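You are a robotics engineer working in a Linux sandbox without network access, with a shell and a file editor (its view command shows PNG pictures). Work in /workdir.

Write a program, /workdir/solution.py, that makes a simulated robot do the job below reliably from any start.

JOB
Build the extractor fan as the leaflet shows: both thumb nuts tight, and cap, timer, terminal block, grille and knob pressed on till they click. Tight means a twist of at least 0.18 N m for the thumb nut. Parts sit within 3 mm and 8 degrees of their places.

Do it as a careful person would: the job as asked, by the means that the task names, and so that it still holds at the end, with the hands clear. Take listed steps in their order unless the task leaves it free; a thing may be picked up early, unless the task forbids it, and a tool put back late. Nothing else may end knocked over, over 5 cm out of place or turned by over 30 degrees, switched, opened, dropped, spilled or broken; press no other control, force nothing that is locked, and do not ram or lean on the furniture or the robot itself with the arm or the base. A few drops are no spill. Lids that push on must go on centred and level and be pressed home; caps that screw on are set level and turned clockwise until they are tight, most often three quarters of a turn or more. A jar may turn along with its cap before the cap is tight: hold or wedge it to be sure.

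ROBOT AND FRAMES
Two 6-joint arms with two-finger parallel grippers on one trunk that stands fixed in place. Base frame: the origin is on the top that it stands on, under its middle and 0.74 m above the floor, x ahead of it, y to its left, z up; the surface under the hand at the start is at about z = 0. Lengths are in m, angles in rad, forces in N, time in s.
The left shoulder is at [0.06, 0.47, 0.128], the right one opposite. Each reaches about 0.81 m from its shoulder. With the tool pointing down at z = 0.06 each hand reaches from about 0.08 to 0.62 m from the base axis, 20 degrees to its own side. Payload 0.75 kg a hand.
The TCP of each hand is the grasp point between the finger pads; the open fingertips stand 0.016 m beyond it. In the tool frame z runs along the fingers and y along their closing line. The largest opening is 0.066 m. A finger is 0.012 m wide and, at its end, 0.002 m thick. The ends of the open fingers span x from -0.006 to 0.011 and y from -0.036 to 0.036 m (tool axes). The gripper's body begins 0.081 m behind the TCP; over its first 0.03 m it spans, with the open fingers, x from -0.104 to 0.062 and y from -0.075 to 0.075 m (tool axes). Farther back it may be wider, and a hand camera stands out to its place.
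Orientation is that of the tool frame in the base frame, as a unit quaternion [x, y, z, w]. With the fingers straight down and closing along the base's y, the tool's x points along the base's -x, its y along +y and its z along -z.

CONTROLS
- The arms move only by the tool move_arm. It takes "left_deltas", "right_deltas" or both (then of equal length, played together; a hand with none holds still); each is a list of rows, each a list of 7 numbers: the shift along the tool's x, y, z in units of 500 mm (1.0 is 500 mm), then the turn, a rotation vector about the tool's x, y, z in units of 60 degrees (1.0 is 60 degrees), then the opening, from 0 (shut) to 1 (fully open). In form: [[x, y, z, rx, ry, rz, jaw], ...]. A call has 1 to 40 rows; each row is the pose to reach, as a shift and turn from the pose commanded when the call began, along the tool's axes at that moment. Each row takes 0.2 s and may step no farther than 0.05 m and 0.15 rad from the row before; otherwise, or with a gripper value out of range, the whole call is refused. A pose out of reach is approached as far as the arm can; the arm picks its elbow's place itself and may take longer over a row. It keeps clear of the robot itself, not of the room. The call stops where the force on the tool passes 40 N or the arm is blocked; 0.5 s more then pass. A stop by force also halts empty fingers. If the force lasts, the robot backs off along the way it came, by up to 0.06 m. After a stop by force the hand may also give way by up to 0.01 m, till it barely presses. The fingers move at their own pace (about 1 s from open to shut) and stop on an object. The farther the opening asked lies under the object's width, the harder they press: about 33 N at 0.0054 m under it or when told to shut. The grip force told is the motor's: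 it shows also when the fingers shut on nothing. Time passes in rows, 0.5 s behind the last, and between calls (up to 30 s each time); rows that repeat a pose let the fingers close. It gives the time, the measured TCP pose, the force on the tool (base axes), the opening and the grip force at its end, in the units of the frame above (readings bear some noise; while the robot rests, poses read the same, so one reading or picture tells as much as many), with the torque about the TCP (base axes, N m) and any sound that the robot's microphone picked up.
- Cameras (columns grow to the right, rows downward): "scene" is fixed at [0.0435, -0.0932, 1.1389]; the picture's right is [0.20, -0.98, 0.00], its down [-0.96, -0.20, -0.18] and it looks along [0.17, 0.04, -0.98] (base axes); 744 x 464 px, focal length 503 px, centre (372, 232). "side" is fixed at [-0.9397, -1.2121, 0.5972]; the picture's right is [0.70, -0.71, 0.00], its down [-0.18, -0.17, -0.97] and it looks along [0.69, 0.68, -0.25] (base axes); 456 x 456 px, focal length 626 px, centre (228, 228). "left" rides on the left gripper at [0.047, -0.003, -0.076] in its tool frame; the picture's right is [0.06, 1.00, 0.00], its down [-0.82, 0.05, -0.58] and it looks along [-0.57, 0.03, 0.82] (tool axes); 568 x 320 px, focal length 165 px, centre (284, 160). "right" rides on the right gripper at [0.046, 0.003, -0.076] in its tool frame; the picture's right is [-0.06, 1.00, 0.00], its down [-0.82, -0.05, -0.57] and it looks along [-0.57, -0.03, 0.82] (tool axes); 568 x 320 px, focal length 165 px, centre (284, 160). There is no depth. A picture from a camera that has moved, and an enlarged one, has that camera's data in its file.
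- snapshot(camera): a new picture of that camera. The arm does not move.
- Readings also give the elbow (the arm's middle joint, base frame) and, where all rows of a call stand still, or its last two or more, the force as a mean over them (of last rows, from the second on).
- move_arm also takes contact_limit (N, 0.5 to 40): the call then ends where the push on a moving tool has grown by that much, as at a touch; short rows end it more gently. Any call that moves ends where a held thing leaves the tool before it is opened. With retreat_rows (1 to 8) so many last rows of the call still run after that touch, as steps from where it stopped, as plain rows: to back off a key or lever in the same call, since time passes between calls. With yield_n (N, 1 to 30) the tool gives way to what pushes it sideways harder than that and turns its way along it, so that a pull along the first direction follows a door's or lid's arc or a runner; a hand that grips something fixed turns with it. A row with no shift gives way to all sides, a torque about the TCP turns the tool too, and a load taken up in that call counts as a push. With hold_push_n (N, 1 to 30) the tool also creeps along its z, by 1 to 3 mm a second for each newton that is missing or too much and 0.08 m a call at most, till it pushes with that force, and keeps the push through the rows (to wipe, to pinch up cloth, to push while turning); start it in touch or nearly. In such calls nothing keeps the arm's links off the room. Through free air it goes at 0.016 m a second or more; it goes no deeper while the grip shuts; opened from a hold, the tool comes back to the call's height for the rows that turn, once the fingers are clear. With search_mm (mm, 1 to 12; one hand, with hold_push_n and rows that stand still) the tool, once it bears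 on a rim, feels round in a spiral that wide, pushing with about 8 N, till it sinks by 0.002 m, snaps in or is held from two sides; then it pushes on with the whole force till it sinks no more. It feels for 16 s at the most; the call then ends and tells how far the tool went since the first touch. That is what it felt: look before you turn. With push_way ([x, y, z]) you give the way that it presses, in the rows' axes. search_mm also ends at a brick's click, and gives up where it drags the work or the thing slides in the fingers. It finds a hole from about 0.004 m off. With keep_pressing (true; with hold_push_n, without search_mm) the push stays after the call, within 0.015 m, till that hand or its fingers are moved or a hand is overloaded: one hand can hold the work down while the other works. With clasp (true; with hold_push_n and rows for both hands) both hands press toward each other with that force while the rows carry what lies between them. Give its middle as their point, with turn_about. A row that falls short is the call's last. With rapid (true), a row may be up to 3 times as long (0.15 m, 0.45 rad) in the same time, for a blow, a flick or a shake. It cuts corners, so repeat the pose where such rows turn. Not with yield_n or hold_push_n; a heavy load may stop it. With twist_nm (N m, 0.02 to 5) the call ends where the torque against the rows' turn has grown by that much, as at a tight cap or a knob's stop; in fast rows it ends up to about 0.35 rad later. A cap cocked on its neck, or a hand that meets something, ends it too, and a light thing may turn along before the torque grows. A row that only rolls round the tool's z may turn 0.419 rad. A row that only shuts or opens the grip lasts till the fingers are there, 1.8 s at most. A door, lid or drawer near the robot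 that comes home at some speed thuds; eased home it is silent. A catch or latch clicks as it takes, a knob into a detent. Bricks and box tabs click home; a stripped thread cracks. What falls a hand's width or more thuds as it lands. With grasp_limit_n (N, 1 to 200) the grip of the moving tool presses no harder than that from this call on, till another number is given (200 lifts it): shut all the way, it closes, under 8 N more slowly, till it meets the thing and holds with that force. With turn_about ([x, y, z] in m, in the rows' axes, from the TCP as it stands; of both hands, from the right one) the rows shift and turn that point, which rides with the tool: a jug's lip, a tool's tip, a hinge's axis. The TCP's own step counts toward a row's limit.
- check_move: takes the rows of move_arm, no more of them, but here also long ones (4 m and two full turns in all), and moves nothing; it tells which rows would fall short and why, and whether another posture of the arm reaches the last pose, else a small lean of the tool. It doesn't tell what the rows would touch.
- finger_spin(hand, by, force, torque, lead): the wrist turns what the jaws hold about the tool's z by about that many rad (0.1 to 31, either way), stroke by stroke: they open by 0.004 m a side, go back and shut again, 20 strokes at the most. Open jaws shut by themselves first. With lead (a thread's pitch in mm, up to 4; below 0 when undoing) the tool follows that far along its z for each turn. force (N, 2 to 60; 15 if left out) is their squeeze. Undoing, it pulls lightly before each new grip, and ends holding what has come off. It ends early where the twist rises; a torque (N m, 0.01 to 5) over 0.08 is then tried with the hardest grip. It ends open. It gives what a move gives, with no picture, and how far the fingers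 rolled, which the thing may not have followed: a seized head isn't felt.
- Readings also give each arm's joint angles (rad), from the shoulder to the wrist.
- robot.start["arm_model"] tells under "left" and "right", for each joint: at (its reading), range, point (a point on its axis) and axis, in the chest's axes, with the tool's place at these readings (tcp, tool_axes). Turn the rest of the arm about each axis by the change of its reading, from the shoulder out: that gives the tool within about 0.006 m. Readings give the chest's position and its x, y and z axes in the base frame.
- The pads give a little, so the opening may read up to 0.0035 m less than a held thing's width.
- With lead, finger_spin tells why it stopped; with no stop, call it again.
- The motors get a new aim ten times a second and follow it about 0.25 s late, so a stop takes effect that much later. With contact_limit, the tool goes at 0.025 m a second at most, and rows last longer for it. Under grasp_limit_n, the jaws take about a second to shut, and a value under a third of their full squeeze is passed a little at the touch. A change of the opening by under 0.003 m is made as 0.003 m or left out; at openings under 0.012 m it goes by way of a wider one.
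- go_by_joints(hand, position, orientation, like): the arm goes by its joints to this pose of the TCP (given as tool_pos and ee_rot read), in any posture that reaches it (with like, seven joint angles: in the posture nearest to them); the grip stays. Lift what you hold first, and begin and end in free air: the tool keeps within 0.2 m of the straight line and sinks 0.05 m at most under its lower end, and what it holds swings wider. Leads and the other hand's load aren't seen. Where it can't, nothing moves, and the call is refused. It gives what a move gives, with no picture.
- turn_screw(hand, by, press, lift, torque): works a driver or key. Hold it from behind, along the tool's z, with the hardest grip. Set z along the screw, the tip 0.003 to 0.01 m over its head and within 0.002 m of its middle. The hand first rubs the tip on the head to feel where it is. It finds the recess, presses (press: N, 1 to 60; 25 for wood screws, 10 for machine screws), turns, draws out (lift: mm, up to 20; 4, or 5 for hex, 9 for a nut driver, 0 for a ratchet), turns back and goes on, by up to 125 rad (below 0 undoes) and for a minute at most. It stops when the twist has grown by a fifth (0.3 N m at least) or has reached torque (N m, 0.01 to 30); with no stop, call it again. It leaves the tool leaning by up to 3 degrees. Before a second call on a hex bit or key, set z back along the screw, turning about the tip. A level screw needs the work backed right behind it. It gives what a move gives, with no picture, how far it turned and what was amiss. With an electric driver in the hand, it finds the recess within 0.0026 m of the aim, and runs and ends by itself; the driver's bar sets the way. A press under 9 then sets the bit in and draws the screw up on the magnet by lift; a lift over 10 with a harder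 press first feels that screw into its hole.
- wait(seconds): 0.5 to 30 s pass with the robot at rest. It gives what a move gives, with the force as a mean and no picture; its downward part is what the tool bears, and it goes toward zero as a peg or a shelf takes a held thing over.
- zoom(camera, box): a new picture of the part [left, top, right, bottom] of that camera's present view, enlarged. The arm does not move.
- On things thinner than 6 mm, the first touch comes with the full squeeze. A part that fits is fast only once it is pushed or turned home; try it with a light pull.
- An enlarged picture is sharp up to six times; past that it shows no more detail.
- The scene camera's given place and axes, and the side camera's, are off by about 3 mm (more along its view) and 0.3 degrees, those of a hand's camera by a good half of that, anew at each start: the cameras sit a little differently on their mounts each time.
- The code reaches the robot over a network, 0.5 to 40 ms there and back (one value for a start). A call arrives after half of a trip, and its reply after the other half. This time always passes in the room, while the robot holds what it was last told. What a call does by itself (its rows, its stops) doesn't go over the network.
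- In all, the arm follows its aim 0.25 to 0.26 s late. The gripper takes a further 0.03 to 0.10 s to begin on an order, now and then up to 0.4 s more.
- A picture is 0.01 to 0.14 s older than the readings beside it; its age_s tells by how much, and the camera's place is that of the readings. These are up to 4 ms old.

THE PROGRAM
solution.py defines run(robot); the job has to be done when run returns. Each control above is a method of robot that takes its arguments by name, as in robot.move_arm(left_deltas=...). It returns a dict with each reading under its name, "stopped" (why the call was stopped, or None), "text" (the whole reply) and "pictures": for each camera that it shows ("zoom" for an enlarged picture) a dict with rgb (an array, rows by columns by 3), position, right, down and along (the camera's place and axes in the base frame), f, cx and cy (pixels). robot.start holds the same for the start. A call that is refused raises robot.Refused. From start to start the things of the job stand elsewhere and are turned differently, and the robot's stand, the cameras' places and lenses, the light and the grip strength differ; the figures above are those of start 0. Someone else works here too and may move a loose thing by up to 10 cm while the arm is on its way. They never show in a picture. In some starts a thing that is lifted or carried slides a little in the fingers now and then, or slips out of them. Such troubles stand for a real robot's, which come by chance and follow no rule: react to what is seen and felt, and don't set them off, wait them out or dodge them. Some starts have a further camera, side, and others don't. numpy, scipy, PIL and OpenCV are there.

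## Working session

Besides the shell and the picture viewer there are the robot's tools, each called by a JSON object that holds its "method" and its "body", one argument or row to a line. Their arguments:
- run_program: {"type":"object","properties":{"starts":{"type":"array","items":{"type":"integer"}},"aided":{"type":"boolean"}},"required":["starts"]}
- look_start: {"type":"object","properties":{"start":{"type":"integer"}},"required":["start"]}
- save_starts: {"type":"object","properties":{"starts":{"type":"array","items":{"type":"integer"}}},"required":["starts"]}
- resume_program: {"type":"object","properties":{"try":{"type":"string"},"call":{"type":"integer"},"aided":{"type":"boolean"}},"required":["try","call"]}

Start 0 reads:
t: 0.0
left_tool_pos: [0.3969, 0.4232, 0.2573]
left_ee_rot: [0.0, 1.0, 0.001, -0.006]
left_contact_force: [-0.4, 0.1, 0.0]
left_torque: [0.01, 0.05, -0.02]
left_opening: 0.066
left_finger_force: 0.1
left_joint angles: [0.14, -0.052, 0.0, 1.534, 0.0, 1.672, 0.138]
left_elbow: [0.1029, 0.4642, 0.431]
right_tool_pos: [0.3958, -0.4692, 0.2034]
right_ee_rot: [-0.002, 1.0, 0.001, -0.006]
right_contact_force: [-1.1, -0.1, 0.2]
right_torque: [0.03, -0.04, 0.0]
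right_opening: 0.066
right_finger_force: 0.0
right_joint angles: [0.002, -0.066, 0.0, 1.731, 0.002, 1.491, -0.003]
right_elbow: [0.1001, -0.4698, 0.431]
chest position: [-0.0, -0.0, 0.1282]
chest axes: [[1.0, 0.0, 0.0], [0.0, 1.0, 0.0], [0.0, 0.0, 1.0]]
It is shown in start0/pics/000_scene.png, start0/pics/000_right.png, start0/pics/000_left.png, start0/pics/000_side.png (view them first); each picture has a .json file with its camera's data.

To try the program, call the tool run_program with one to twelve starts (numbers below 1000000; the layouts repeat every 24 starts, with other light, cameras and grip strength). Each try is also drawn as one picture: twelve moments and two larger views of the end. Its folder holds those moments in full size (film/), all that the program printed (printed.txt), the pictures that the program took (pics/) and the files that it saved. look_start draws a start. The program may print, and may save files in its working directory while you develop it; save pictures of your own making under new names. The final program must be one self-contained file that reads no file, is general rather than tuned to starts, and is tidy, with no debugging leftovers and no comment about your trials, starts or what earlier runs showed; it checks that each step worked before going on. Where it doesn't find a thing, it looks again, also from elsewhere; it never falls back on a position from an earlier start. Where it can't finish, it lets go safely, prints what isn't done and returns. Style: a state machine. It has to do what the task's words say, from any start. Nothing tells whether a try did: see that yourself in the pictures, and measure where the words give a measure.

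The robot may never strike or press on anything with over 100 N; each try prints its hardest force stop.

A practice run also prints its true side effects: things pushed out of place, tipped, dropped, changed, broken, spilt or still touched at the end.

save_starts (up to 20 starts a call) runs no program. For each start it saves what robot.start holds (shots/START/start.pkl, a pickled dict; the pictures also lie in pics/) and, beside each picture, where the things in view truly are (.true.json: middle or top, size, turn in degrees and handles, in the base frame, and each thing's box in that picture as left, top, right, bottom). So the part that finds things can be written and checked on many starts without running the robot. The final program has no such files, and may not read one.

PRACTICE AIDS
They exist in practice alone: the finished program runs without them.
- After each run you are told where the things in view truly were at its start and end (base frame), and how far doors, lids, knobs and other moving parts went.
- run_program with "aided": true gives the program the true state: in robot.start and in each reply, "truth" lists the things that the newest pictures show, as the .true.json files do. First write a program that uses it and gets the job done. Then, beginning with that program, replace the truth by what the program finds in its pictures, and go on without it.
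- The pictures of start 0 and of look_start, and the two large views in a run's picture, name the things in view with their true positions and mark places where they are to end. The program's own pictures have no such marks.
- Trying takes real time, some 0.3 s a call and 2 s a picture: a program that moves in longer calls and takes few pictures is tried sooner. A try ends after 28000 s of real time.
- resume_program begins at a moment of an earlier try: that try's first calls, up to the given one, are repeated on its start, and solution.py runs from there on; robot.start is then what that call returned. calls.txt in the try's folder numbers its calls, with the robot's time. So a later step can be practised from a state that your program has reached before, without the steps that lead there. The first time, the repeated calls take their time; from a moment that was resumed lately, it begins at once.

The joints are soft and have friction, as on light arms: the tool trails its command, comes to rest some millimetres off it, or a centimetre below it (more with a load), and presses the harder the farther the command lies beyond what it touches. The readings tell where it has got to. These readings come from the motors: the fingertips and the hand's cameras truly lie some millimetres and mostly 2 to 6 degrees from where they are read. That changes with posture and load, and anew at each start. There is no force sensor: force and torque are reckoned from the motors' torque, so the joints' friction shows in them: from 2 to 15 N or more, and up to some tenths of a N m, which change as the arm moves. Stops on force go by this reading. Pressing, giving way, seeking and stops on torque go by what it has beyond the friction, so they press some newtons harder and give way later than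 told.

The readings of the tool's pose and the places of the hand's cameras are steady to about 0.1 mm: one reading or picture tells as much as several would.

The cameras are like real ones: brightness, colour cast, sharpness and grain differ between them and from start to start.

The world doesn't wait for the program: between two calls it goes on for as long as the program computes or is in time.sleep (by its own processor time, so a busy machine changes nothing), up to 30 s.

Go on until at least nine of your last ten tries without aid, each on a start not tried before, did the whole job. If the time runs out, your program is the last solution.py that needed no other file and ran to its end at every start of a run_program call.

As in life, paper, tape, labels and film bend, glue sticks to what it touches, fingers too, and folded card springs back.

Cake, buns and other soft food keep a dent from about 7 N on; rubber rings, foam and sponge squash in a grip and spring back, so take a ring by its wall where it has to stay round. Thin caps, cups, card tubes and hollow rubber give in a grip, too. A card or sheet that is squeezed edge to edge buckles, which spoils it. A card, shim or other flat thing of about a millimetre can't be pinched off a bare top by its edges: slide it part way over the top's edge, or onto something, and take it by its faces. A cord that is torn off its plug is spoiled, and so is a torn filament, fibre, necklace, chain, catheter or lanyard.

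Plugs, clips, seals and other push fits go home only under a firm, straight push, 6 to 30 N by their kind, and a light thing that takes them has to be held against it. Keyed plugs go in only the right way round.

```bash
cd /workdir; ls -laR . | head -60; nproc; free -g; python3 -c "import numpy, scipy, cv2, PIL; print(numpy.__version__, scipy.__version__, cv2.__version__, PIL.__version__)"; python3 --version; for f in start0/pics/*.json; do echo $f; cat $f; echo; done
```

```text
.:
total 16
drwxr-xr-x  4 agent agent 4096 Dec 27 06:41 .
drwxr-xr-x 22 root  root  4096 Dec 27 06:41 ..
drwxr-xr-x  2 agent agent 4096 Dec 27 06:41 pics
drwxr-xr-x  3 agent agent 4096 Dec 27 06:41 start0

./pics:
total 8
drwxr-xr-x 2 agent agent 4096 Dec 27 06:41 .
drwxr-xr-x 4 agent agent 4096 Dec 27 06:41 ..

./start0:
total 12
drwxr-xr-x 3 agent agent 4096 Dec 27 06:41 .
drwxr-xr-x 4 agent agent 4096 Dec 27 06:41 ..
drwxr-xr-x 2 agent agent 4096 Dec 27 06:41 pics

./start0/pics:
total 1468
drwxr-xr-x 2 agent agent   4096 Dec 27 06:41 .
drwxr-xr-x 3 agent agent   4096 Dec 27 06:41 ..
-rw-r--r-- 1 agent agent    197 Jan  1  1970 000_left.json
-rw-r--r-- 1 agent agent 253940 Jan  1  1970 000_left.png
-rw-r--r-- 1 agent agent    200 Jan  1  1970 000_right.json
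-rw-r--r-- 1 agent agent 266344 Jan  1  1970 000_right.png
-rw-r--r-- 1 agent agent    197 Jan  1  1970 000_scene.json
-rw-r--r-- 1 agent agent 546255 Jan  1  1970 000_scene.png
-rw-r--r-- 1 agent agent    200 Jan  1  1970 000_side.json
-rw-r--r-- 1 agent agent 404342 Jan  1  1970 000_side.png
2
               total        used        free      shared  buff/cache   available
Mem:               3           0           3           0           0           3
Swap:              0           0           0
2.3.5 1.16.1 4.12.0 12.3.0
Python 3.13.15
start0/pics/000_left.json
{"position": [0.3511, 0.4201, 0.3345], "right": [-0.0591, 0.9982, 0.004], "down": [0.8231, 0.0464, 0.5661], "along": [0.5648, 0.0368, -0.8244], "f": 164.9, "cx": 284.0, "cy": 160.0, "age_s": 0.105}
start0/pics/000_right.json
{"position": [0.3499, -0.4666, 0.2796], "right": [0.0562, 0.9984, 0.0014], "down": [0.8235, -0.0471, 0.5653], "along": [0.5645, -0.0306, -0.8248], "f": 164.9, "cx": 284.0, "cy": 160.0, "age_s": 0.121}
start0/pics/000_scene.json
{"position": [0.0435, -0.0932, 1.1389], "right": [0.203, -0.9792, 0.0], "down": [-0.9635, -0.1998, -0.1782], "along": [0.1745, 0.0362, -0.984], "f": 503.2, "cx": 372.0, "cy": 232.0, "age_s": 0.098}
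start0/pics/000_side.json
{"position": [-0.9397, -1.2121, 0.5972], "right": [0.7004, -0.7138, 0.0], "down": [-0.1759, -0.1726, -0.9691], "along": [0.6918, 0.6788, -0.2465], "f": 626.4, "cx": 228.0, "cy": 228.0, "age_s": 0.091}
```

View /workdir/start0/pics/000_scene.png

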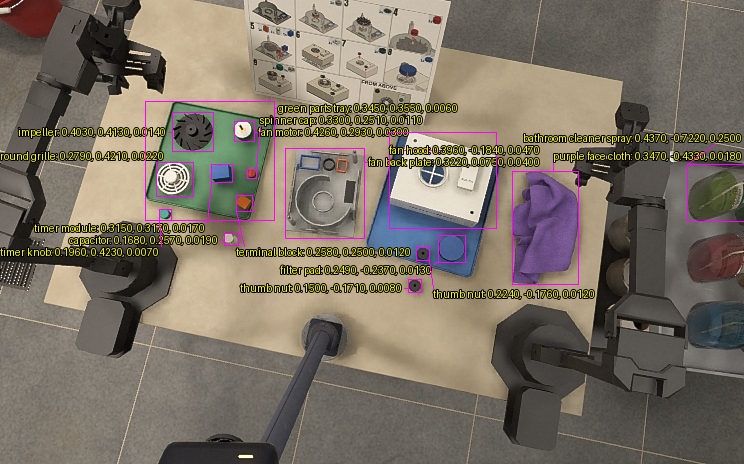

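View /workdir/start0/pics/000_right.png

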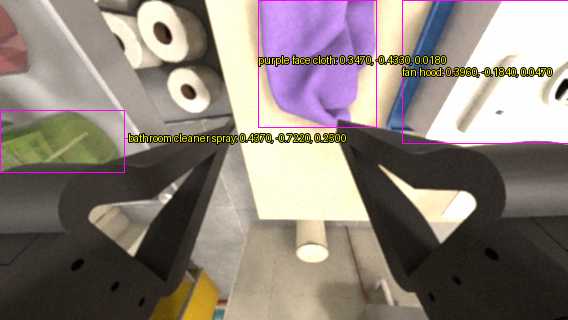

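View /workdir/start0/pics/000_left.png

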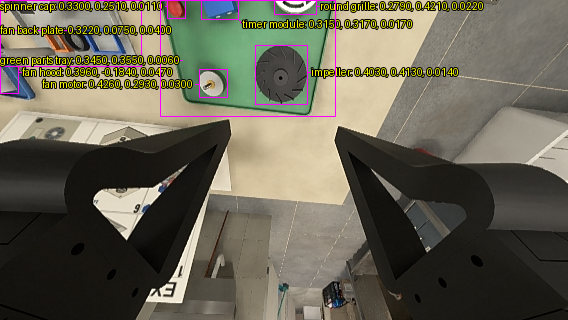

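View /workdir/start0/pics/000_side.png

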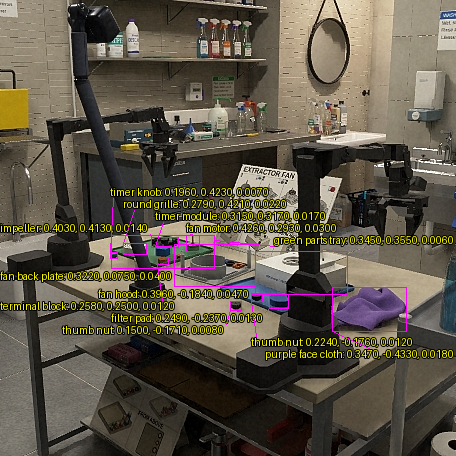

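{"method": "save_starts", "body": {
  "starts": [0,1,2,3,4,5,6,7,8,9,10,11,12,13,14,15,16,17,18,19]
}}

```text
shots/0: start.pkl, pics/000_scene.true.json, pics/000_right.true.json, pics/000_left.true.json, pics/000_side.true.json
shots/1: start.pkl, pics/000_scene.true.json, pics/000_right.true.json, pics/000_left.true.json, pics/000_side.true.json
shots/2: start.pkl, pics/000_scene.true.json, pics/000_right.true.json, pics/000_left.true.json, pics/000_side.true.json
shots/3: start.pkl, pics/000_scene.true.json, pics/000_right.true.json, pics/000_left.true.json, pics/000_side.true.json
shots/4: start.pkl, pics/000_scene.true.json, pics/000_right.true.json, pics/000_left.true.json, pics/000_side.true.json
shots/5: start.pkl, pics/000_scene.true.json, pics/000_right.true.json, pics/000_left.true.json, pics/000_side.true.json
shots/6: start.pkl, pics/000_scene.true.json, pics/000_right.true.json, pics/000_left.true.json, pics/000_side.true.json
shots/7: start.pkl, pics/000_scene.true.json, pics/000_right.true.json, pics/000_left.true.json, pics/000_side.true.json
shots/8: start.pkl, pics/000_scene.true.json, pics/000_right.true.json, pics/000_left.true.json, pics/000_side.true.json
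shots/9: start.pkl, pics/000_scene.true.json, pics/000_right.true.json, pics/000_left.true.json, pics/000_side.true.json
shots/10: start.pkl, pics/000_scene.true.json, pics/000_right.true.json, pics/000_left.true.json, pics/000_side.true.json
shots/11: start.pkl, pics/000_scene.true.json, pics/000_right.true.json, pics/000_left.true.json, pics/000_side.true.json
shots/12: start.pkl, pics/000_scene.true.json, pics/000_right.true.json, pics/000_left.true.json, pics/000_side.true.json
shots/13: start.pkl, pics/000_scene.true.json, pics/000_right.true.json, pics/000_left.true.json, pics/000_side.true.json
shots/14: start.pkl, pics/000_scene.true.json, pics/000_right.true.json, pics/000_left.true.json, pics/000_side.true.json
shots/15: start.pkl, pics/000_scene.true.json, pics/000_right.true.json, pics/000_left.true.json, pics/000_side.true.json
shots/16: start.pkl, pics/000_scene.true.json, pics/000_right.true.json, pics/000_left.true.json, pics/000_side.true.json
shots/17: start.pkl, pics/000_scene.true.json, pics/000_right.true.json, pics/000_left.true.json, pics/000_side.true.json
shots/18: start.pkl, pics/000_scene.true.json, pics/000_right.true.json, pics/000_left.true.json, pics/000_side.true.json
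shots/19: start.pkl, pics/000_scene.true.json, pics/000_right.true.json, pics/000_left.true.json, pics/000_side.true.json
```

```bash
cd /workdir; cat > solution.py <<'EOF'
import numpy as np
from PIL import Image
def run(robot):
    print({k:v for k,v in robot.start.items() if k!='pictures'})
    print(dir(robot))
    for i,b in enumerate([[240,0,460,130],[240,0,350,65],[345,0,455,65],[240,50,350,115],[335,55,455,130],[275,140,375,245],[380,125,500,235],[140,95,280,225]]):
        r=robot.zoom(camera='scene',box=b)
        print(r['text'])
        print({k:(v.shape if k=='rgb' else v) for k,v in r['pictures']['zoom'].items()})
    r=robot.zoom(camera='side',box=[225,150,345,260])
EOF
```

```text
(no output)
```

{"method": "run_program", "body": {
  "starts": [0],
  "aided": true
}}

```text
start 0: the program ran to its end; ended at 0 s after 9 calls; force stops 0; side effects: none; picture: runs/002_start0/film.png
truly, at the start (base frame, m): fan back plate middle [0.322, 0.075, 0.04], turned 5.0 degrees; fan motor middle [0.426, 0.293, 0.03], turned 31.0 degrees; impeller middle [0.403, 0.413, 0.014], turned -90.0 degrees; capacitor middle [0.168, 0.257, 0.019], turned 132.0 degrees; fan hood middle [0.396, -0.184, 0.047], turned -95.0 degrees; filter pad middle [0.249, -0.237, 0.013], turned -95.0 degrees; spinner cap middle [0.33, 0.251, 0.011], turned 60.0 degrees; timer module middle [0.315, 0.317, 0.017], turned -70.0 degrees; terminal block middle [0.258, 0.25, 0.012], turned -20.0 degrees; thumb nut middle [0.15, -0.171, 0.008], turned 99.0 degrees; thumb nut middle [0.224, -0.176, 0.012], turned -31.0 degrees; round grille middle [0.279, 0.421, 0.022], turned -90.0 degrees; timer knob middle [0.196, 0.423, 0.007], turned 125.0 degrees; purple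 face cloth middle [0.347, -0.433, 0.018], its own corners [[0.353, -0.424, 0.003], [0.462, -0.379, 0.003], [0.301, -0.505, 0.003], [0.203, -0.389, 0.004]], 34% lying open; bathroom cleaner spray middle [0.437, -0.722, 0.25], turned -8.0 degrees; green parts tray middle [0.345, 0.355, 0.006], turned -90.0 degrees
truly, at the end (base frame, m): fan back plate middle [0.322, 0.075, 0.04], turned 5.0 degrees; fan motor middle [0.426, 0.293, 0.03], turned 31.0 degrees; impeller middle [0.403, 0.413, 0.014], turned -90.0 degrees; capacitor middle [0.168, 0.257, 0.019], turned 132.0 degrees; fan hood middle [0.396, -0.184, 0.047], turned -95.0 degrees; filter pad middle [0.249, -0.237, 0.013], turned -95.0 degrees; spinner cap middle [0.33, 0.251, 0.011], turned 60.0 degrees; timer module middle [0.315, 0.317, 0.017], turned -70.0 degrees; terminal block middle [0.258, 0.25, 0.012], turned -20.0 degrees; thumb nut middle [0.15, -0.171, 0.008], turned 99.0 degrees; thumb nut middle [0.224, -0.176, 0.012], turned -31.0 degrees; round grille middle [0.279, 0.421, 0.022], turned -90.0 degrees; timer knob middle [0.196, 0.423, 0.007], turned 125.0 degrees; purple face cloth middle [0.347, -0.433, 0.018], its own corners [[0.353, -0.424, 0.003], [0.462, -0.379, 0.003], [0.301, -0.505, 0.003], [0.203, -0.389, 0.004]], 34% lying open; bathroom cleaner spray middle [0.437, -0.722, 0.25], turned -8.0 degrees; green parts tray middle [0.345, 0.355, 0.006], turned -90.0 degrees
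ook__', '__weakref__', '_answer', '_n', 'start']
3.38 times; it has an f, cx and cy of its own
{'position': array([ 0.0435, -0.0932,  1.1389]), 'right': array([ 0.203 , -0.9792,  0.    ]), 'down': array([-0.9635, -0.1998, -0.1782]), 'along': array([ 0.1745,  0.0362, -0.984 ]), 'f': 1701.8, 'cx': 446.4, 'cy': 784.6, 'age_s': 0.102, 'rgb': (464, 744, 3)}
6.76 times; it has an f, cx and cy of its own
{'position': array([ 0.0435, -0.0932,  1.1389]), 'right': array([ 0.203 , -0.9792,  0.    ]), 'down': array([-0.9635, -0.1998, -0.1782]), 'along': array([ 0.1745,  0.0362, -0.984 ]), 'f': 3403.5, 'cx': 892.8, 'cy': 1569.2, 'age_s': 0.085, 'rgb': (464, 744, 3)}
6.76 times; it has an f, cx and cy of its own
{'position': array([ 0.0435, -0.0932,  1.1389]), 'right': array([ 0.203 , -0.9792,  0.    ]), 'down': array([-0.9635, -0.1998, -0.1782]), 'along': array([ 0.1745,  0.0362, -0.984 ]), 'f': 3403.5, 'cx': 182.6, 'cy': 1569.2, 'age_s': 0.112, 'rgb': (464, 744, 3)}
6.76 times; it has an f, cx and cy of its own
{'position': array([ 0.0435, -0.0932,  1.1389]), 'right': array([ 0.203 , -0.9792,  0.    ]), 'down': array([-0.9635, -0.1998, -0.1782]), 'along': array([ 0.1745,  0.0362, -0.984 ]), 'f': 3403.5, 'cx': 892.8, 'cy': 1243.2, 'age_s': 0.096, 'rgb': (464, 744, 3)}
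6.19 times; it has an f, cx and cy of its own
{'position': array([ 0.0435, -0.0932,  1.1389]), 'right': array([ 0.203 , -0.9792,  0.    ]), 'down': array([-0.9635, -0.1998, -0.1782]), 'along': array([ 0.1745,  0.0362, -0.984 ]), 'f': 3113.2, 'cx': 229.7, 'cy': 1095.0, 'age_s': 0.102, 'rgb': (464, 744, 3)}
4.42 times; it has an f, cx and cy of its own
{'position': array([ 0.0435, -0.0932,  1.1389]), 'right': array([ 0.203 , -0.9792,  0.    ]), 'down': array([-0.9635, -0.1998, -0.1782]), 'along': array([ 0.1745,  0.0362, -0.984 ]), 'f': 2223.7, 'cx': 579.7, 'cy': 406.6, 'age_s': 0.096, 'rgb': (464, 744, 3)}
4.22 times; it has an f, cx and cy of its own
{'position': array([ 0.0435, -0.0932,  1.1389]), 'right': array([ 0.203 , -0.9792,  0.    ]), 'down': array([-0.9635, -0.1998, -0.1782]), 'along': array([ 0.1745,  0.0362, -0.984 ]), 'f': 2122.6, 'cx': 85.2, 'cy': 451.3, 'age_s': 0.113, 'rgb': (464, 744, 3)}
3.57 times; it has an f, cx and cy of its own
{'position': array([ 0.0435, -0.0932,  1.1389]), 'right': array([ 0.203 , -0.9792,  0.    ]), 'down': array([-0.9635, -0.1998, -0.1782]), 'along': array([ 0.1745,  0.0362, -0.984 ]), 'f': 1796.1, 'cx': 950.2, 'cy': 489.0, 'age_s': 0.096, 'rgb': (464, 744, 3)}
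```

```bash
cd /workdir; ls -R runs/002_start0; cat runs/002_start0/printed.txt | cut -c1-9000 | head -20; cat runs/002_start0/calls.txt; ls shots/0/pics; cat shots/0/pics/000_scene.true.json
```

```text
runs/002_start0:
calls.txt
film
film.png
pics
printed.txt
solution.py

runs/002_start0/film:
00_0s.png
01_0s.png
02_0s.png
03_0s.png
04_0s.png
05_0s.png
06_0s.png
07_0s.png
08_0s.png
09_0s.png
10_0s.png
11_0s.png

runs/002_start0/pics:
000_left.json
000_left.png
000_right.json
000_right.png
000_scene.json
000_scene.png
000_side.json
000_side.png
001_zoom.json
001_zoom.png
002_zoom.json
002_zoom.png
003_zoom.json
003_zoom.png
004_zoom.json
004_zoom.png
005_zoom.json
005_zoom.png
006_zoom.json
006_zoom.png
007_zoom.json
007_zoom.png
008_zoom.json
008_zoom.png
009_zoom.json
009_zoom.png
{'stopped': None, 'text': 't: 0.0\nleft_tool_pos: [0.3969, 0.4232, 0.2573]\nleft_ee_rot: [0.0, 1.0, 0.001, -0.006]\nleft_contact_force: [-0.4, 0.1, 0.0]\nleft_torque: [0.01, 0.05, -0.02]\nleft_opening: 0.066\nleft_finger_force: 0.1\nleft_joint angles: [0.14, -0.052, 0.0, 1.534, 0.0, 1.672, 0.138]\nleft_elbow: [0.1029, 0.4642, 0.431]\nright_tool_pos: [0.3958, -0.4692, 0.2034]\nright_ee_rot: [-0.002, 1.0, 0.001, -0.006]\nright_contact_force: [-1.1, -0.1, 0.2]\nright_torque: [0.03, -0.04, 0.0]\nright_opening: 0.066\nright_finger_force: 0.0\nright_joint angles: [0.002, -0.066, 0.0, 1.731, 0.002, 1.491, -0.003]\nright_elbow: [0.1001, -0.4698, 0.431]\nchest position: [-0.0, -0.0, 0.1282]\nchest axes: [[1.0, 0.0, 0.0], [0.0, 1.0, 0.0], [0.0, 0.0, 1.0]]', 't': 0.0, 'left_tool_pos': [0.3969, 0.4232, 0.2573], 'left_ee_rot': [0.0, 1.0, 0.001, -0.006], 'left_contact_force': [-0.4, 0.1, 0.0], 'left_torque': [0.01, 0.05, -0.02], 'left_opening': 0.066, 'left_finger_force': 0.1, 'left_joint angles': [0.14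, -0.052, 0.0, 1.534, 0.0, 1.672, 0.138], 'left_elbow': [0.1029, 0.4642, 0.431], 'right_tool_pos': [0.3958, -0.4692, 0.2034], 'right_ee_rot': [-0.002, 1.0, 0.001, -0.006], 'right_contact_force': [-1.1, -0.1, 0.2], 'right_torque': [0.03, -0.04, 0.0], 'right_opening': 0.066, 'right_finger_force': 0.0, 'right_joint angles': [0.002, -0.066, 0.0, 1.731, 0.002, 1.491, -0.003], 'right_elbow': [0.1001, -0.4698, 0.431], 'chest position': [-0.0, -0.0, 0.1282], 'chest axes': [[1.0, 0.0, 0.0], [0.0, 1.0, 0.0], [0.0, 0.0, 1.0]], 'truth': [{'name': 'fan back plate', 'centre': [0.322, 0.075, 0.04], 'size': [0.2, 0.16, 0.08], 'yaw': 5.0, 'tilt': 0, 'foot_top_z': [0.0, 0.08]}, {'name': 'fan motor', 'centre': [0.426, 0.293, 0.03], 'size': [0.042, 0.042, 0.051], 'yaw': 31.0, 'tilt': 0, 'foot_top_z': [0.004, 0.055]}, {'name': 'impeller', 'centre': [0.403, 0.413, 0.014], 'size': [0.092, 0.092, 0.019], 'yaw': -90.0, 'tilt': 0, 'foot_top_z': [0.004, 0.023]}, {'name': 'capacitor', 'centre': [0.168, 0.257, 0.019], 'size': [0.022, 0.022, 0.038], 'yaw': 132.0, 'tilt': 0, 'foot_top_z': [0.0, 0.038]}, {'name': 'fan hood', 'centre': [0.396, -0.184, 0.047], 'size': [0.2, 0.16, 0.085], 'yaw': -95.0, 'tilt': 0, 'foot_top_z': [0.004, 0.089]}, {'name': 'filter pad', 'centre': [0.249, -0.237, 0.013], 'size': [0.058, 0.058, 0.017], 'yaw': -95.0, 'tilt': 0, 'foot_top_z': [0.004, 0.021]}, {'name': 'spinner cap', 'centre': [0.33, 0.251, 0.011], 'size': [0.02, 0.02, 0.014], 'yaw': 60.0, 'tilt': 0, 'foot_top_z': [0.004, 0.018]}, {'name': 'timer module', 'centre': [0.315, 0.317, 0.017], 'size': [0.026, 0.04, 0.032], 'yaw': -70.0, 'tilt': 90, 'foot_top_z': [0.004, 0.03]}, {'name': 'terminal block', 'centre': [0.258, 0.25, 0.012], 'size': [0.024, 0.016, 0.028], 'yaw': -20.0, 'tilt': 90, 'foot_top_z': [0.004, 0.02]},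 {'name': 'thumb nut', 'centre': [0.15, -0.171, 0.008], 'size': [0.026, 0.026, 0.015], 'yaw': 99.0, 'tilt': 0, 'foot_top_z': [0.0, 0.015]}, {'name': 'thumb nut', 'centre': [0.224, -0.176, 0.012], 'size': [0.026, 0.026, 0.015], 'yaw': -31.0, 'tilt': 0, 'foot_top_z': [0.004, 0.019]}, {'name': 'round grille', 'centre': [0.279, 0.421, 0.022], 'size': [0.075, 0.075, 0.035], 'yaw': -90.0, 'tilt': 0, 'foot_top_z': [0.004, 0.039]}, {'name': 'timer knob', 'centre': [0.196, 0.423, 0.007], 'size': [0.022, 0.022, 0.014], 'yaw': 125.0, 'tilt': 0, 'foot_top_z': [0.0, 0.014]}, {'name': 'purple face cloth', 'centre': [0.347, -0.433, 0.018], 'corners': [[0.436, -0.49, 0.003], [0.462, -0.379, 0.003], [0.203, -0.389, 0.004], [0.259, -0.503, 0.006]], 'top_z': 0.05, 'own_corners': [[0.353, -0.424, 0.003], [0.462, -0.379, 0.003], [0.301, -0.505, 0.003], [0.203, -0.389, 0.004]], 'lies_open': 0.34}, {'name': 'bathroom cleaner spray', 'centre': [0.437, -0.722, 0.25], 'size': [0.094, 0.06, 0.28], 'yaw': -8.0, 'tilt': 0, 'foot_top_z': [0.11, 0.39]}, {'name': 'green parts tray', 'centre': [0.345, 0.355, 0.006], 'size': [0.25, 0.25, 0.012], 'yaw': -90.0, 'tilt': 0, 'foot_top_z': [0.0, 0.012]}], 'arm_model': {'left': {'at': [0.13928, -0.05219, 0.0, 1.53484, -0.0007, 1.67203, 0.13788], 'range': [[-3.05433, 3.05433], [-1.81514, 1.22173], [0.0, 0.0], [0.03491, 3.10669], [-3.05433, 3.05433], [-1.8326, 2.19911], [-3.05433, 3.05433]], 'point': [[0.06, 0.47, -0.048], [0.06, 0.47, 0.0], [0.06, 0.47, 0.0], [0.1034, 0.4639, 0.3027], [0.3007, 0.4362, 0.3203], [0.3993, 0.4224, 0.3292], [0.398, 0.4227, 0.2244]], 'axis': [[0.0, 0.0, -1.0], [0.1389, 0.9903, 0.0], [0.0, 0.0, 0.0], [0.1389, 0.9903, 0.0], [-0.9865, 0.1383, -0.0881], [0.1388, 0.9903, 0.0007], [0.0128, -0.0025, 0.9999]], 'slides': [False, False, False,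 False, False, False, False], 'tcp': [0.3969, 0.4229, 0.1294], 'tool_axes': [[-0.9999, 0.0005, 0.012], [0.0005, 1.0, 0.0025], [-0.012, 0.0025, -0.9999]]}, 'right': {'at': [0.00157, -0.06632, 0.0, 1.73102, 0.00105, 1.49016, -0.00332], 'range': [[-3.05433, 3.05433], [-1.81514, 1.22173], [0.0, 0.0], [0.03491, 3.10669], [-3.05433, 3.05433], [-1.8326, 2.19911], [-3.05433, 3.05433]], 'point': [[0.06, -0.47, -0.048], [0.06, -0.47, 0.0], [0.06, -0.47, 0.0], [0.0995, -0.4699, 0.3033], [0.2987, -0.4696, 0.2846], [0.3982, -0.4695, 0.2752], [0.3968, -0.4694, 0.1704]], 'axis': [[0.0, 0.0, 1.0], [-0.0016, 1.0, 0.0], [0.0, 0.0, 0.0], [-0.0016, 1.0, 0.0], [0.9956, 0.0016, -0.0938], [-0.0015, 1.0, 0.0011], [-0.0134, 0.0011, -0.9999]], 'slides': [False, False, False, False, False, False, False], 'tcp': [0.3956, -0.4693, 0.0754], 'tool_axes': [[-0.9999, -0.0041, 0.0126], [-0.004, 1.0, 0.0011], [-0.0126, 0.0011, -0.9999]]}}}
['Refused', '__class__', '__delattr__', '__dict__', '__dir__', '__doc__', '__eq__', '__firstlineno__', '__format__', '__ge__', '__getattr__', '__getattribute__', '__getstate__', '__gt__', '__hash__', '__init__', '__init_subclass__', '__le__', '__lt__', '__module__', '__ne__', '__new__', '__reduce__', '__reduce_ex__', '__repr__', '__setattr__', '__sizeof__', '__static_attributes__', '__str__', '__subclasshook__', '__weakref__', '_answer', '_n', 'start']
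3.38 times; it has an f, cx and cy of its own
{'position': array([ 0.0435, -0.0932,  1.1389]), 'right': array([ 0.203 , -0.9792,  0.    ]), 'down': array([-0.9635, -0.1998, -0.1782]), 'along': array([ 0.1745,  0.0362, -0.984 ]), 'f': 1701.8, 'cx': 446.4, 'cy': 784.6, 'age_s': 0.102, 'rgb': (464, 744, 3)}
6.76 times; it has an f, cx and cy of its own
{'position': array([ 0.0435, -0.0932,  1.1389]), 'right': array([ 0.203 , -0.9792,  0.    ]), 'down': array([-0.9635, -0.1998, -0.1782]), 'along': array([ 0.1745,  0.0362, -0.984 ]), 'f': 3403.5, 'cx': 892.8, 'cy': 1569.2, 'age_s': 0.085, 'rgb': (464, 744, 3)}
6.76 times; it has an f, cx and cy of its own
{'position': array([ 0.0435, -0.0932,  1.1389]), 'right': array([ 0.203 , -0.9792,  0.    ]), 'down': array([-0.9635, -0.1998, -0.1782]), 'along': array([ 0.1745,  0.0362, -0.984 ]), 'f': 3403.5, 'cx': 182.6, 'cy': 1569.2, 'age_s': 0.112, 'rgb': (464, 744, 3)}
6.76 times; it has an f, cx and cy of its own
{'position': array([ 0.0435, -0.0932,  1.1389]), 'right': array([ 0.203 , -0.9792,  0.    ]), 'down': array([-0.9635, -0.1998, -0.1782]), 'along': array([ 0.1745,  0.0362, -0.984 ]), 'f': 3403.5, 'cx': 892.8, 'cy': 1243.2, 'age_s': 0.096, 'rgb': (464, 744, 3)}
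6.19 times; it has an f, cx and cy of its own
{'position': array([ 0.0435, -0.0932,  1.1389]), 'right': array([ 0.203 , -0.9792,  0.    ]), 'down': array([-0.9635, -0.1998, -0.1782]), 'along': array([ 0.1745,  0.0362, -0.984 ]), 'f': 3113.2, 'cx': 229.7, 'cy': 1095.0, 'age_s': 0.102, 'rgb': (464, 744, 3)}
4.42 times; it has an f, cx and cy of its own
{'position': array([ 0.0435, -0.0932,  1.1389]), 'right': array([ 0.203 , -0.9792,  0.    ]), 'down': array([-0.9635, -0.1998, -0.1782]), 'along': array([ 0.1745,  0.0362, -0.984 ]), 'f': 2223.7, 'cx': 579.7, 'cy': 406.6, 'age_s': 0.096, 'rgb': (464, 744, 3)}
4.22 times; it has an f, cx and cy of its own
{'position': array([ 0.0435, -0.0932,  1.1389]), 'right': array([ 0.203 , -0.9792,  0.    ]), 'down': array([-0.9635, -0.1998, -0.1782]), 'along': array([ 0.1745,  0.0362, -0.984 ]), 'f': 2122.6, 'cx': 85.2, 'cy': 451.3, 'age_s': 0.113, 'rgb': (464, 744, 3)}
3.57 times; it has an f, cx and cy of its own
{'position': array([ 0.0435, -0.0932,  1.1389]), 'right': array([ 0.203 , -0.9792,  0.    ]), 'down': array([-0.9635, -0.1998, -0.1782]), 'along': array([ 0.1745,  0.0362, -0.984 ]), 'f': 1796.1, 'cx': 950.2, 'cy': 489.0, 'age_s': 0.096, 'rgb': (464, 744, 3)}
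1 0.1 s zoom
2 0.1 s zoom
3 0.2 s zoom
4 0.2 s zoom
5 0.3 s zoom
6 0.3 s zoom
7 0.4 s zoom
8 0.4 s zoom
9 0.5 s zoom
000_left.json
000_left.png
000_left.true.json
000_right.json
000_right.png
000_right.true.json
000_scene.json
000_scene.png
000_scene.true.json
000_side.json
000_side.png
000_side.true.json
{"time_s": 0.0, "things": [{"name": "fan back plate", "centre": [0.322, 0.075, 0.04], "size": [0.2, 0.16, 0.08], "yaw": 5.0, "tilt": 0, "foot_top_z": [0.0, 0.08], "box": [285, 148, 364, 238]}, {"name": "fan motor", "centre": [0.426, 0.293, 0.03], "size": [0.042, 0.042, 0.051], "yaw": 31.0, "tilt": 0, "foot_top_z": [0.004, 0.055], "box": [234, 121, 254, 141]}, {"name": "impeller", "centre": [0.403, 0.413, 0.014], "size": [0.092, 0.092, 0.019], "yaw": -90.0, "tilt": 0, "foot_top_z": [0.004, 0.023], "box": [172, 112, 213, 151]}, {"name": "capacitor", "centre": [0.168, 0.257, 0.019], "size": [0.022, 0.022, 0.038], "yaw": 132.0, "tilt": 0, "foot_top_z": [0.0, 0.038], "box": [224, 233, 238, 245]}, {"name": "fan hood", "centre": [0.396, -0.184, 0.047], "size": [0.2, 0.16, 0.085], "yaw": -95.0, "tilt": 0, "foot_top_z": [0.004, 0.089], "box": [389, 132, 496, 228]}, {"name": "filter pad", "centre": [0.249, -0.237, 0.013], "size": [0.058, 0.058, 0.017], "yaw": -95.0, "tilt": 0, "foot_top_z": [0.004, 0.021], "box": [438, 235, 465, 262]}, {"name": "spinner cap", "centre": [0.33, 0.251, 0.011], "size": [0.02, 0.02, 0.014], "yaw": 60.0, "tilt": 0, "foot_top_z": [0.004, 0.018], "box": [247, 169, 256, 178]}, {"name": "timer module", "centre": [0.315, 0.317, 0.017], "size": [0.026, 0.04, 0.032], "yaw": -70.0, "tilt": 90, "foot_top_z": [0.004, 0.03], "box": [211, 164, 232, 182]}, {"name": "terminal block", "centre": [0.258, 0.25, 0.012], "size": [0.024, 0.016, 0.028], "yaw": -20.0, "tilt":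 90, "foot_top_z": [0.004, 0.02], "box": [236, 195, 252, 211]}, {"name": "thumb nut", "centre": [0.15, -0.171, 0.008], "size": [0.026, 0.026, 0.015], "yaw": 99.0, "tilt": 0, "foot_top_z": [0.0, 0.015], "box": [408, 279, 421, 292]}, {"name": "thumb nut", "centre": [0.224, -0.176, 0.012], "size": [0.026, 0.026, 0.015], "yaw": -31.0, "tilt": 0, "foot_top_z": [0.004, 0.019], "box": [416, 247, 429, 260]}, {"name": "round grille", "centre": [0.279, 0.421, 0.022], "size": [0.075, 0.075, 0.035], "yaw": -90.0, "tilt": 0, "foot_top_z": [0.004, 0.039], "box": [156, 162, 193, 196]}, {"name": "timer knob", "centre": [0.196, 0.423, 0.007], "size": [0.022, 0.022, 0.014], "yaw": 125.0, "tilt": 0, "foot_top_z": [0.0, 0.014], "box": [159, 209, 171, 220]}, {"name": "purple face cloth", "centre": [0.347, -0.433, 0.018], "corners": [[0.436, -0.49, 0.003], [0.462, -0.379, 0.003], [0.203, -0.389, 0.004], [0.259, -0.503, 0.006]], "top_z": 0.05, "own_corners": [[0.353, -0.424, 0.003], [0.462, -0.379, 0.003], [0.301, -0.505, 0.003], [0.203, -0.389, 0.004]], "lies_open": 0.34, "box": [512, 171, 578, 284]}, {"name": "bathroom cleaner spray", "centre": [0.437, -0.722, 0.25], "size": [0.094, 0.06, 0.28], "yaw": -8.0, "tilt": 0, "foot_top_z": [0.11, 0.39], "box": [687, 164, 744, 221]}, {"name": "green parts tray", "centre": [0.345, 0.355, 0.006], "size": [0.25, 0.25, 0.012], "yaw": -90.0, "tilt": 0, "foot_top_z": [0.0, 0.012], "box": [145, 101, 274, 220]}]}
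```

View /workdir/runs/002_start0/pics/001_zoom.png

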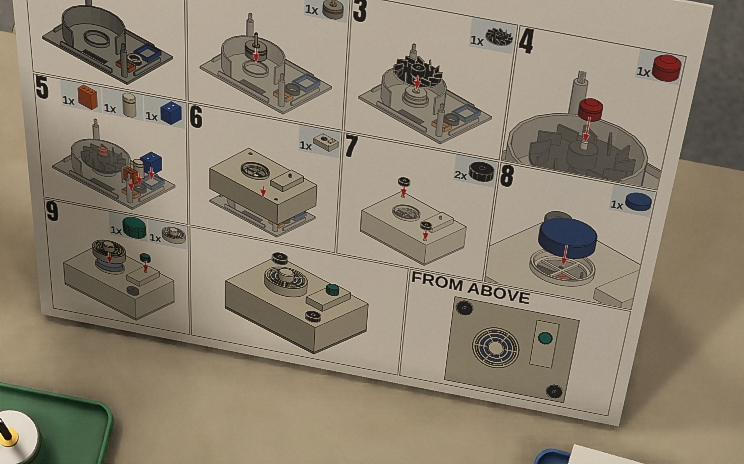

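View /workdir/runs/002_start0/pics/002_zoom.png

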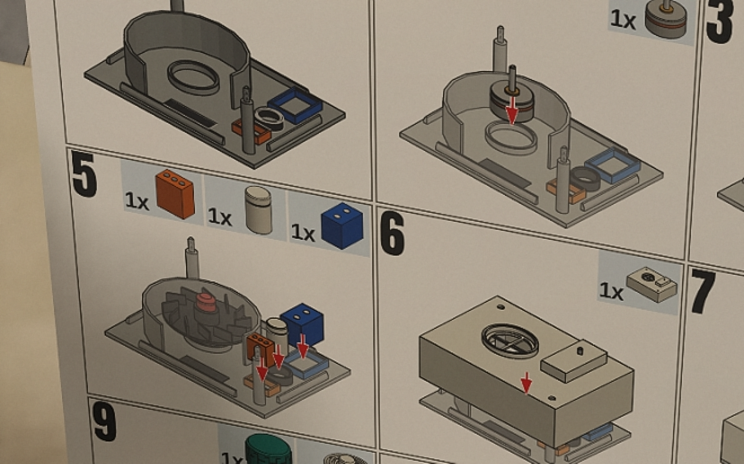

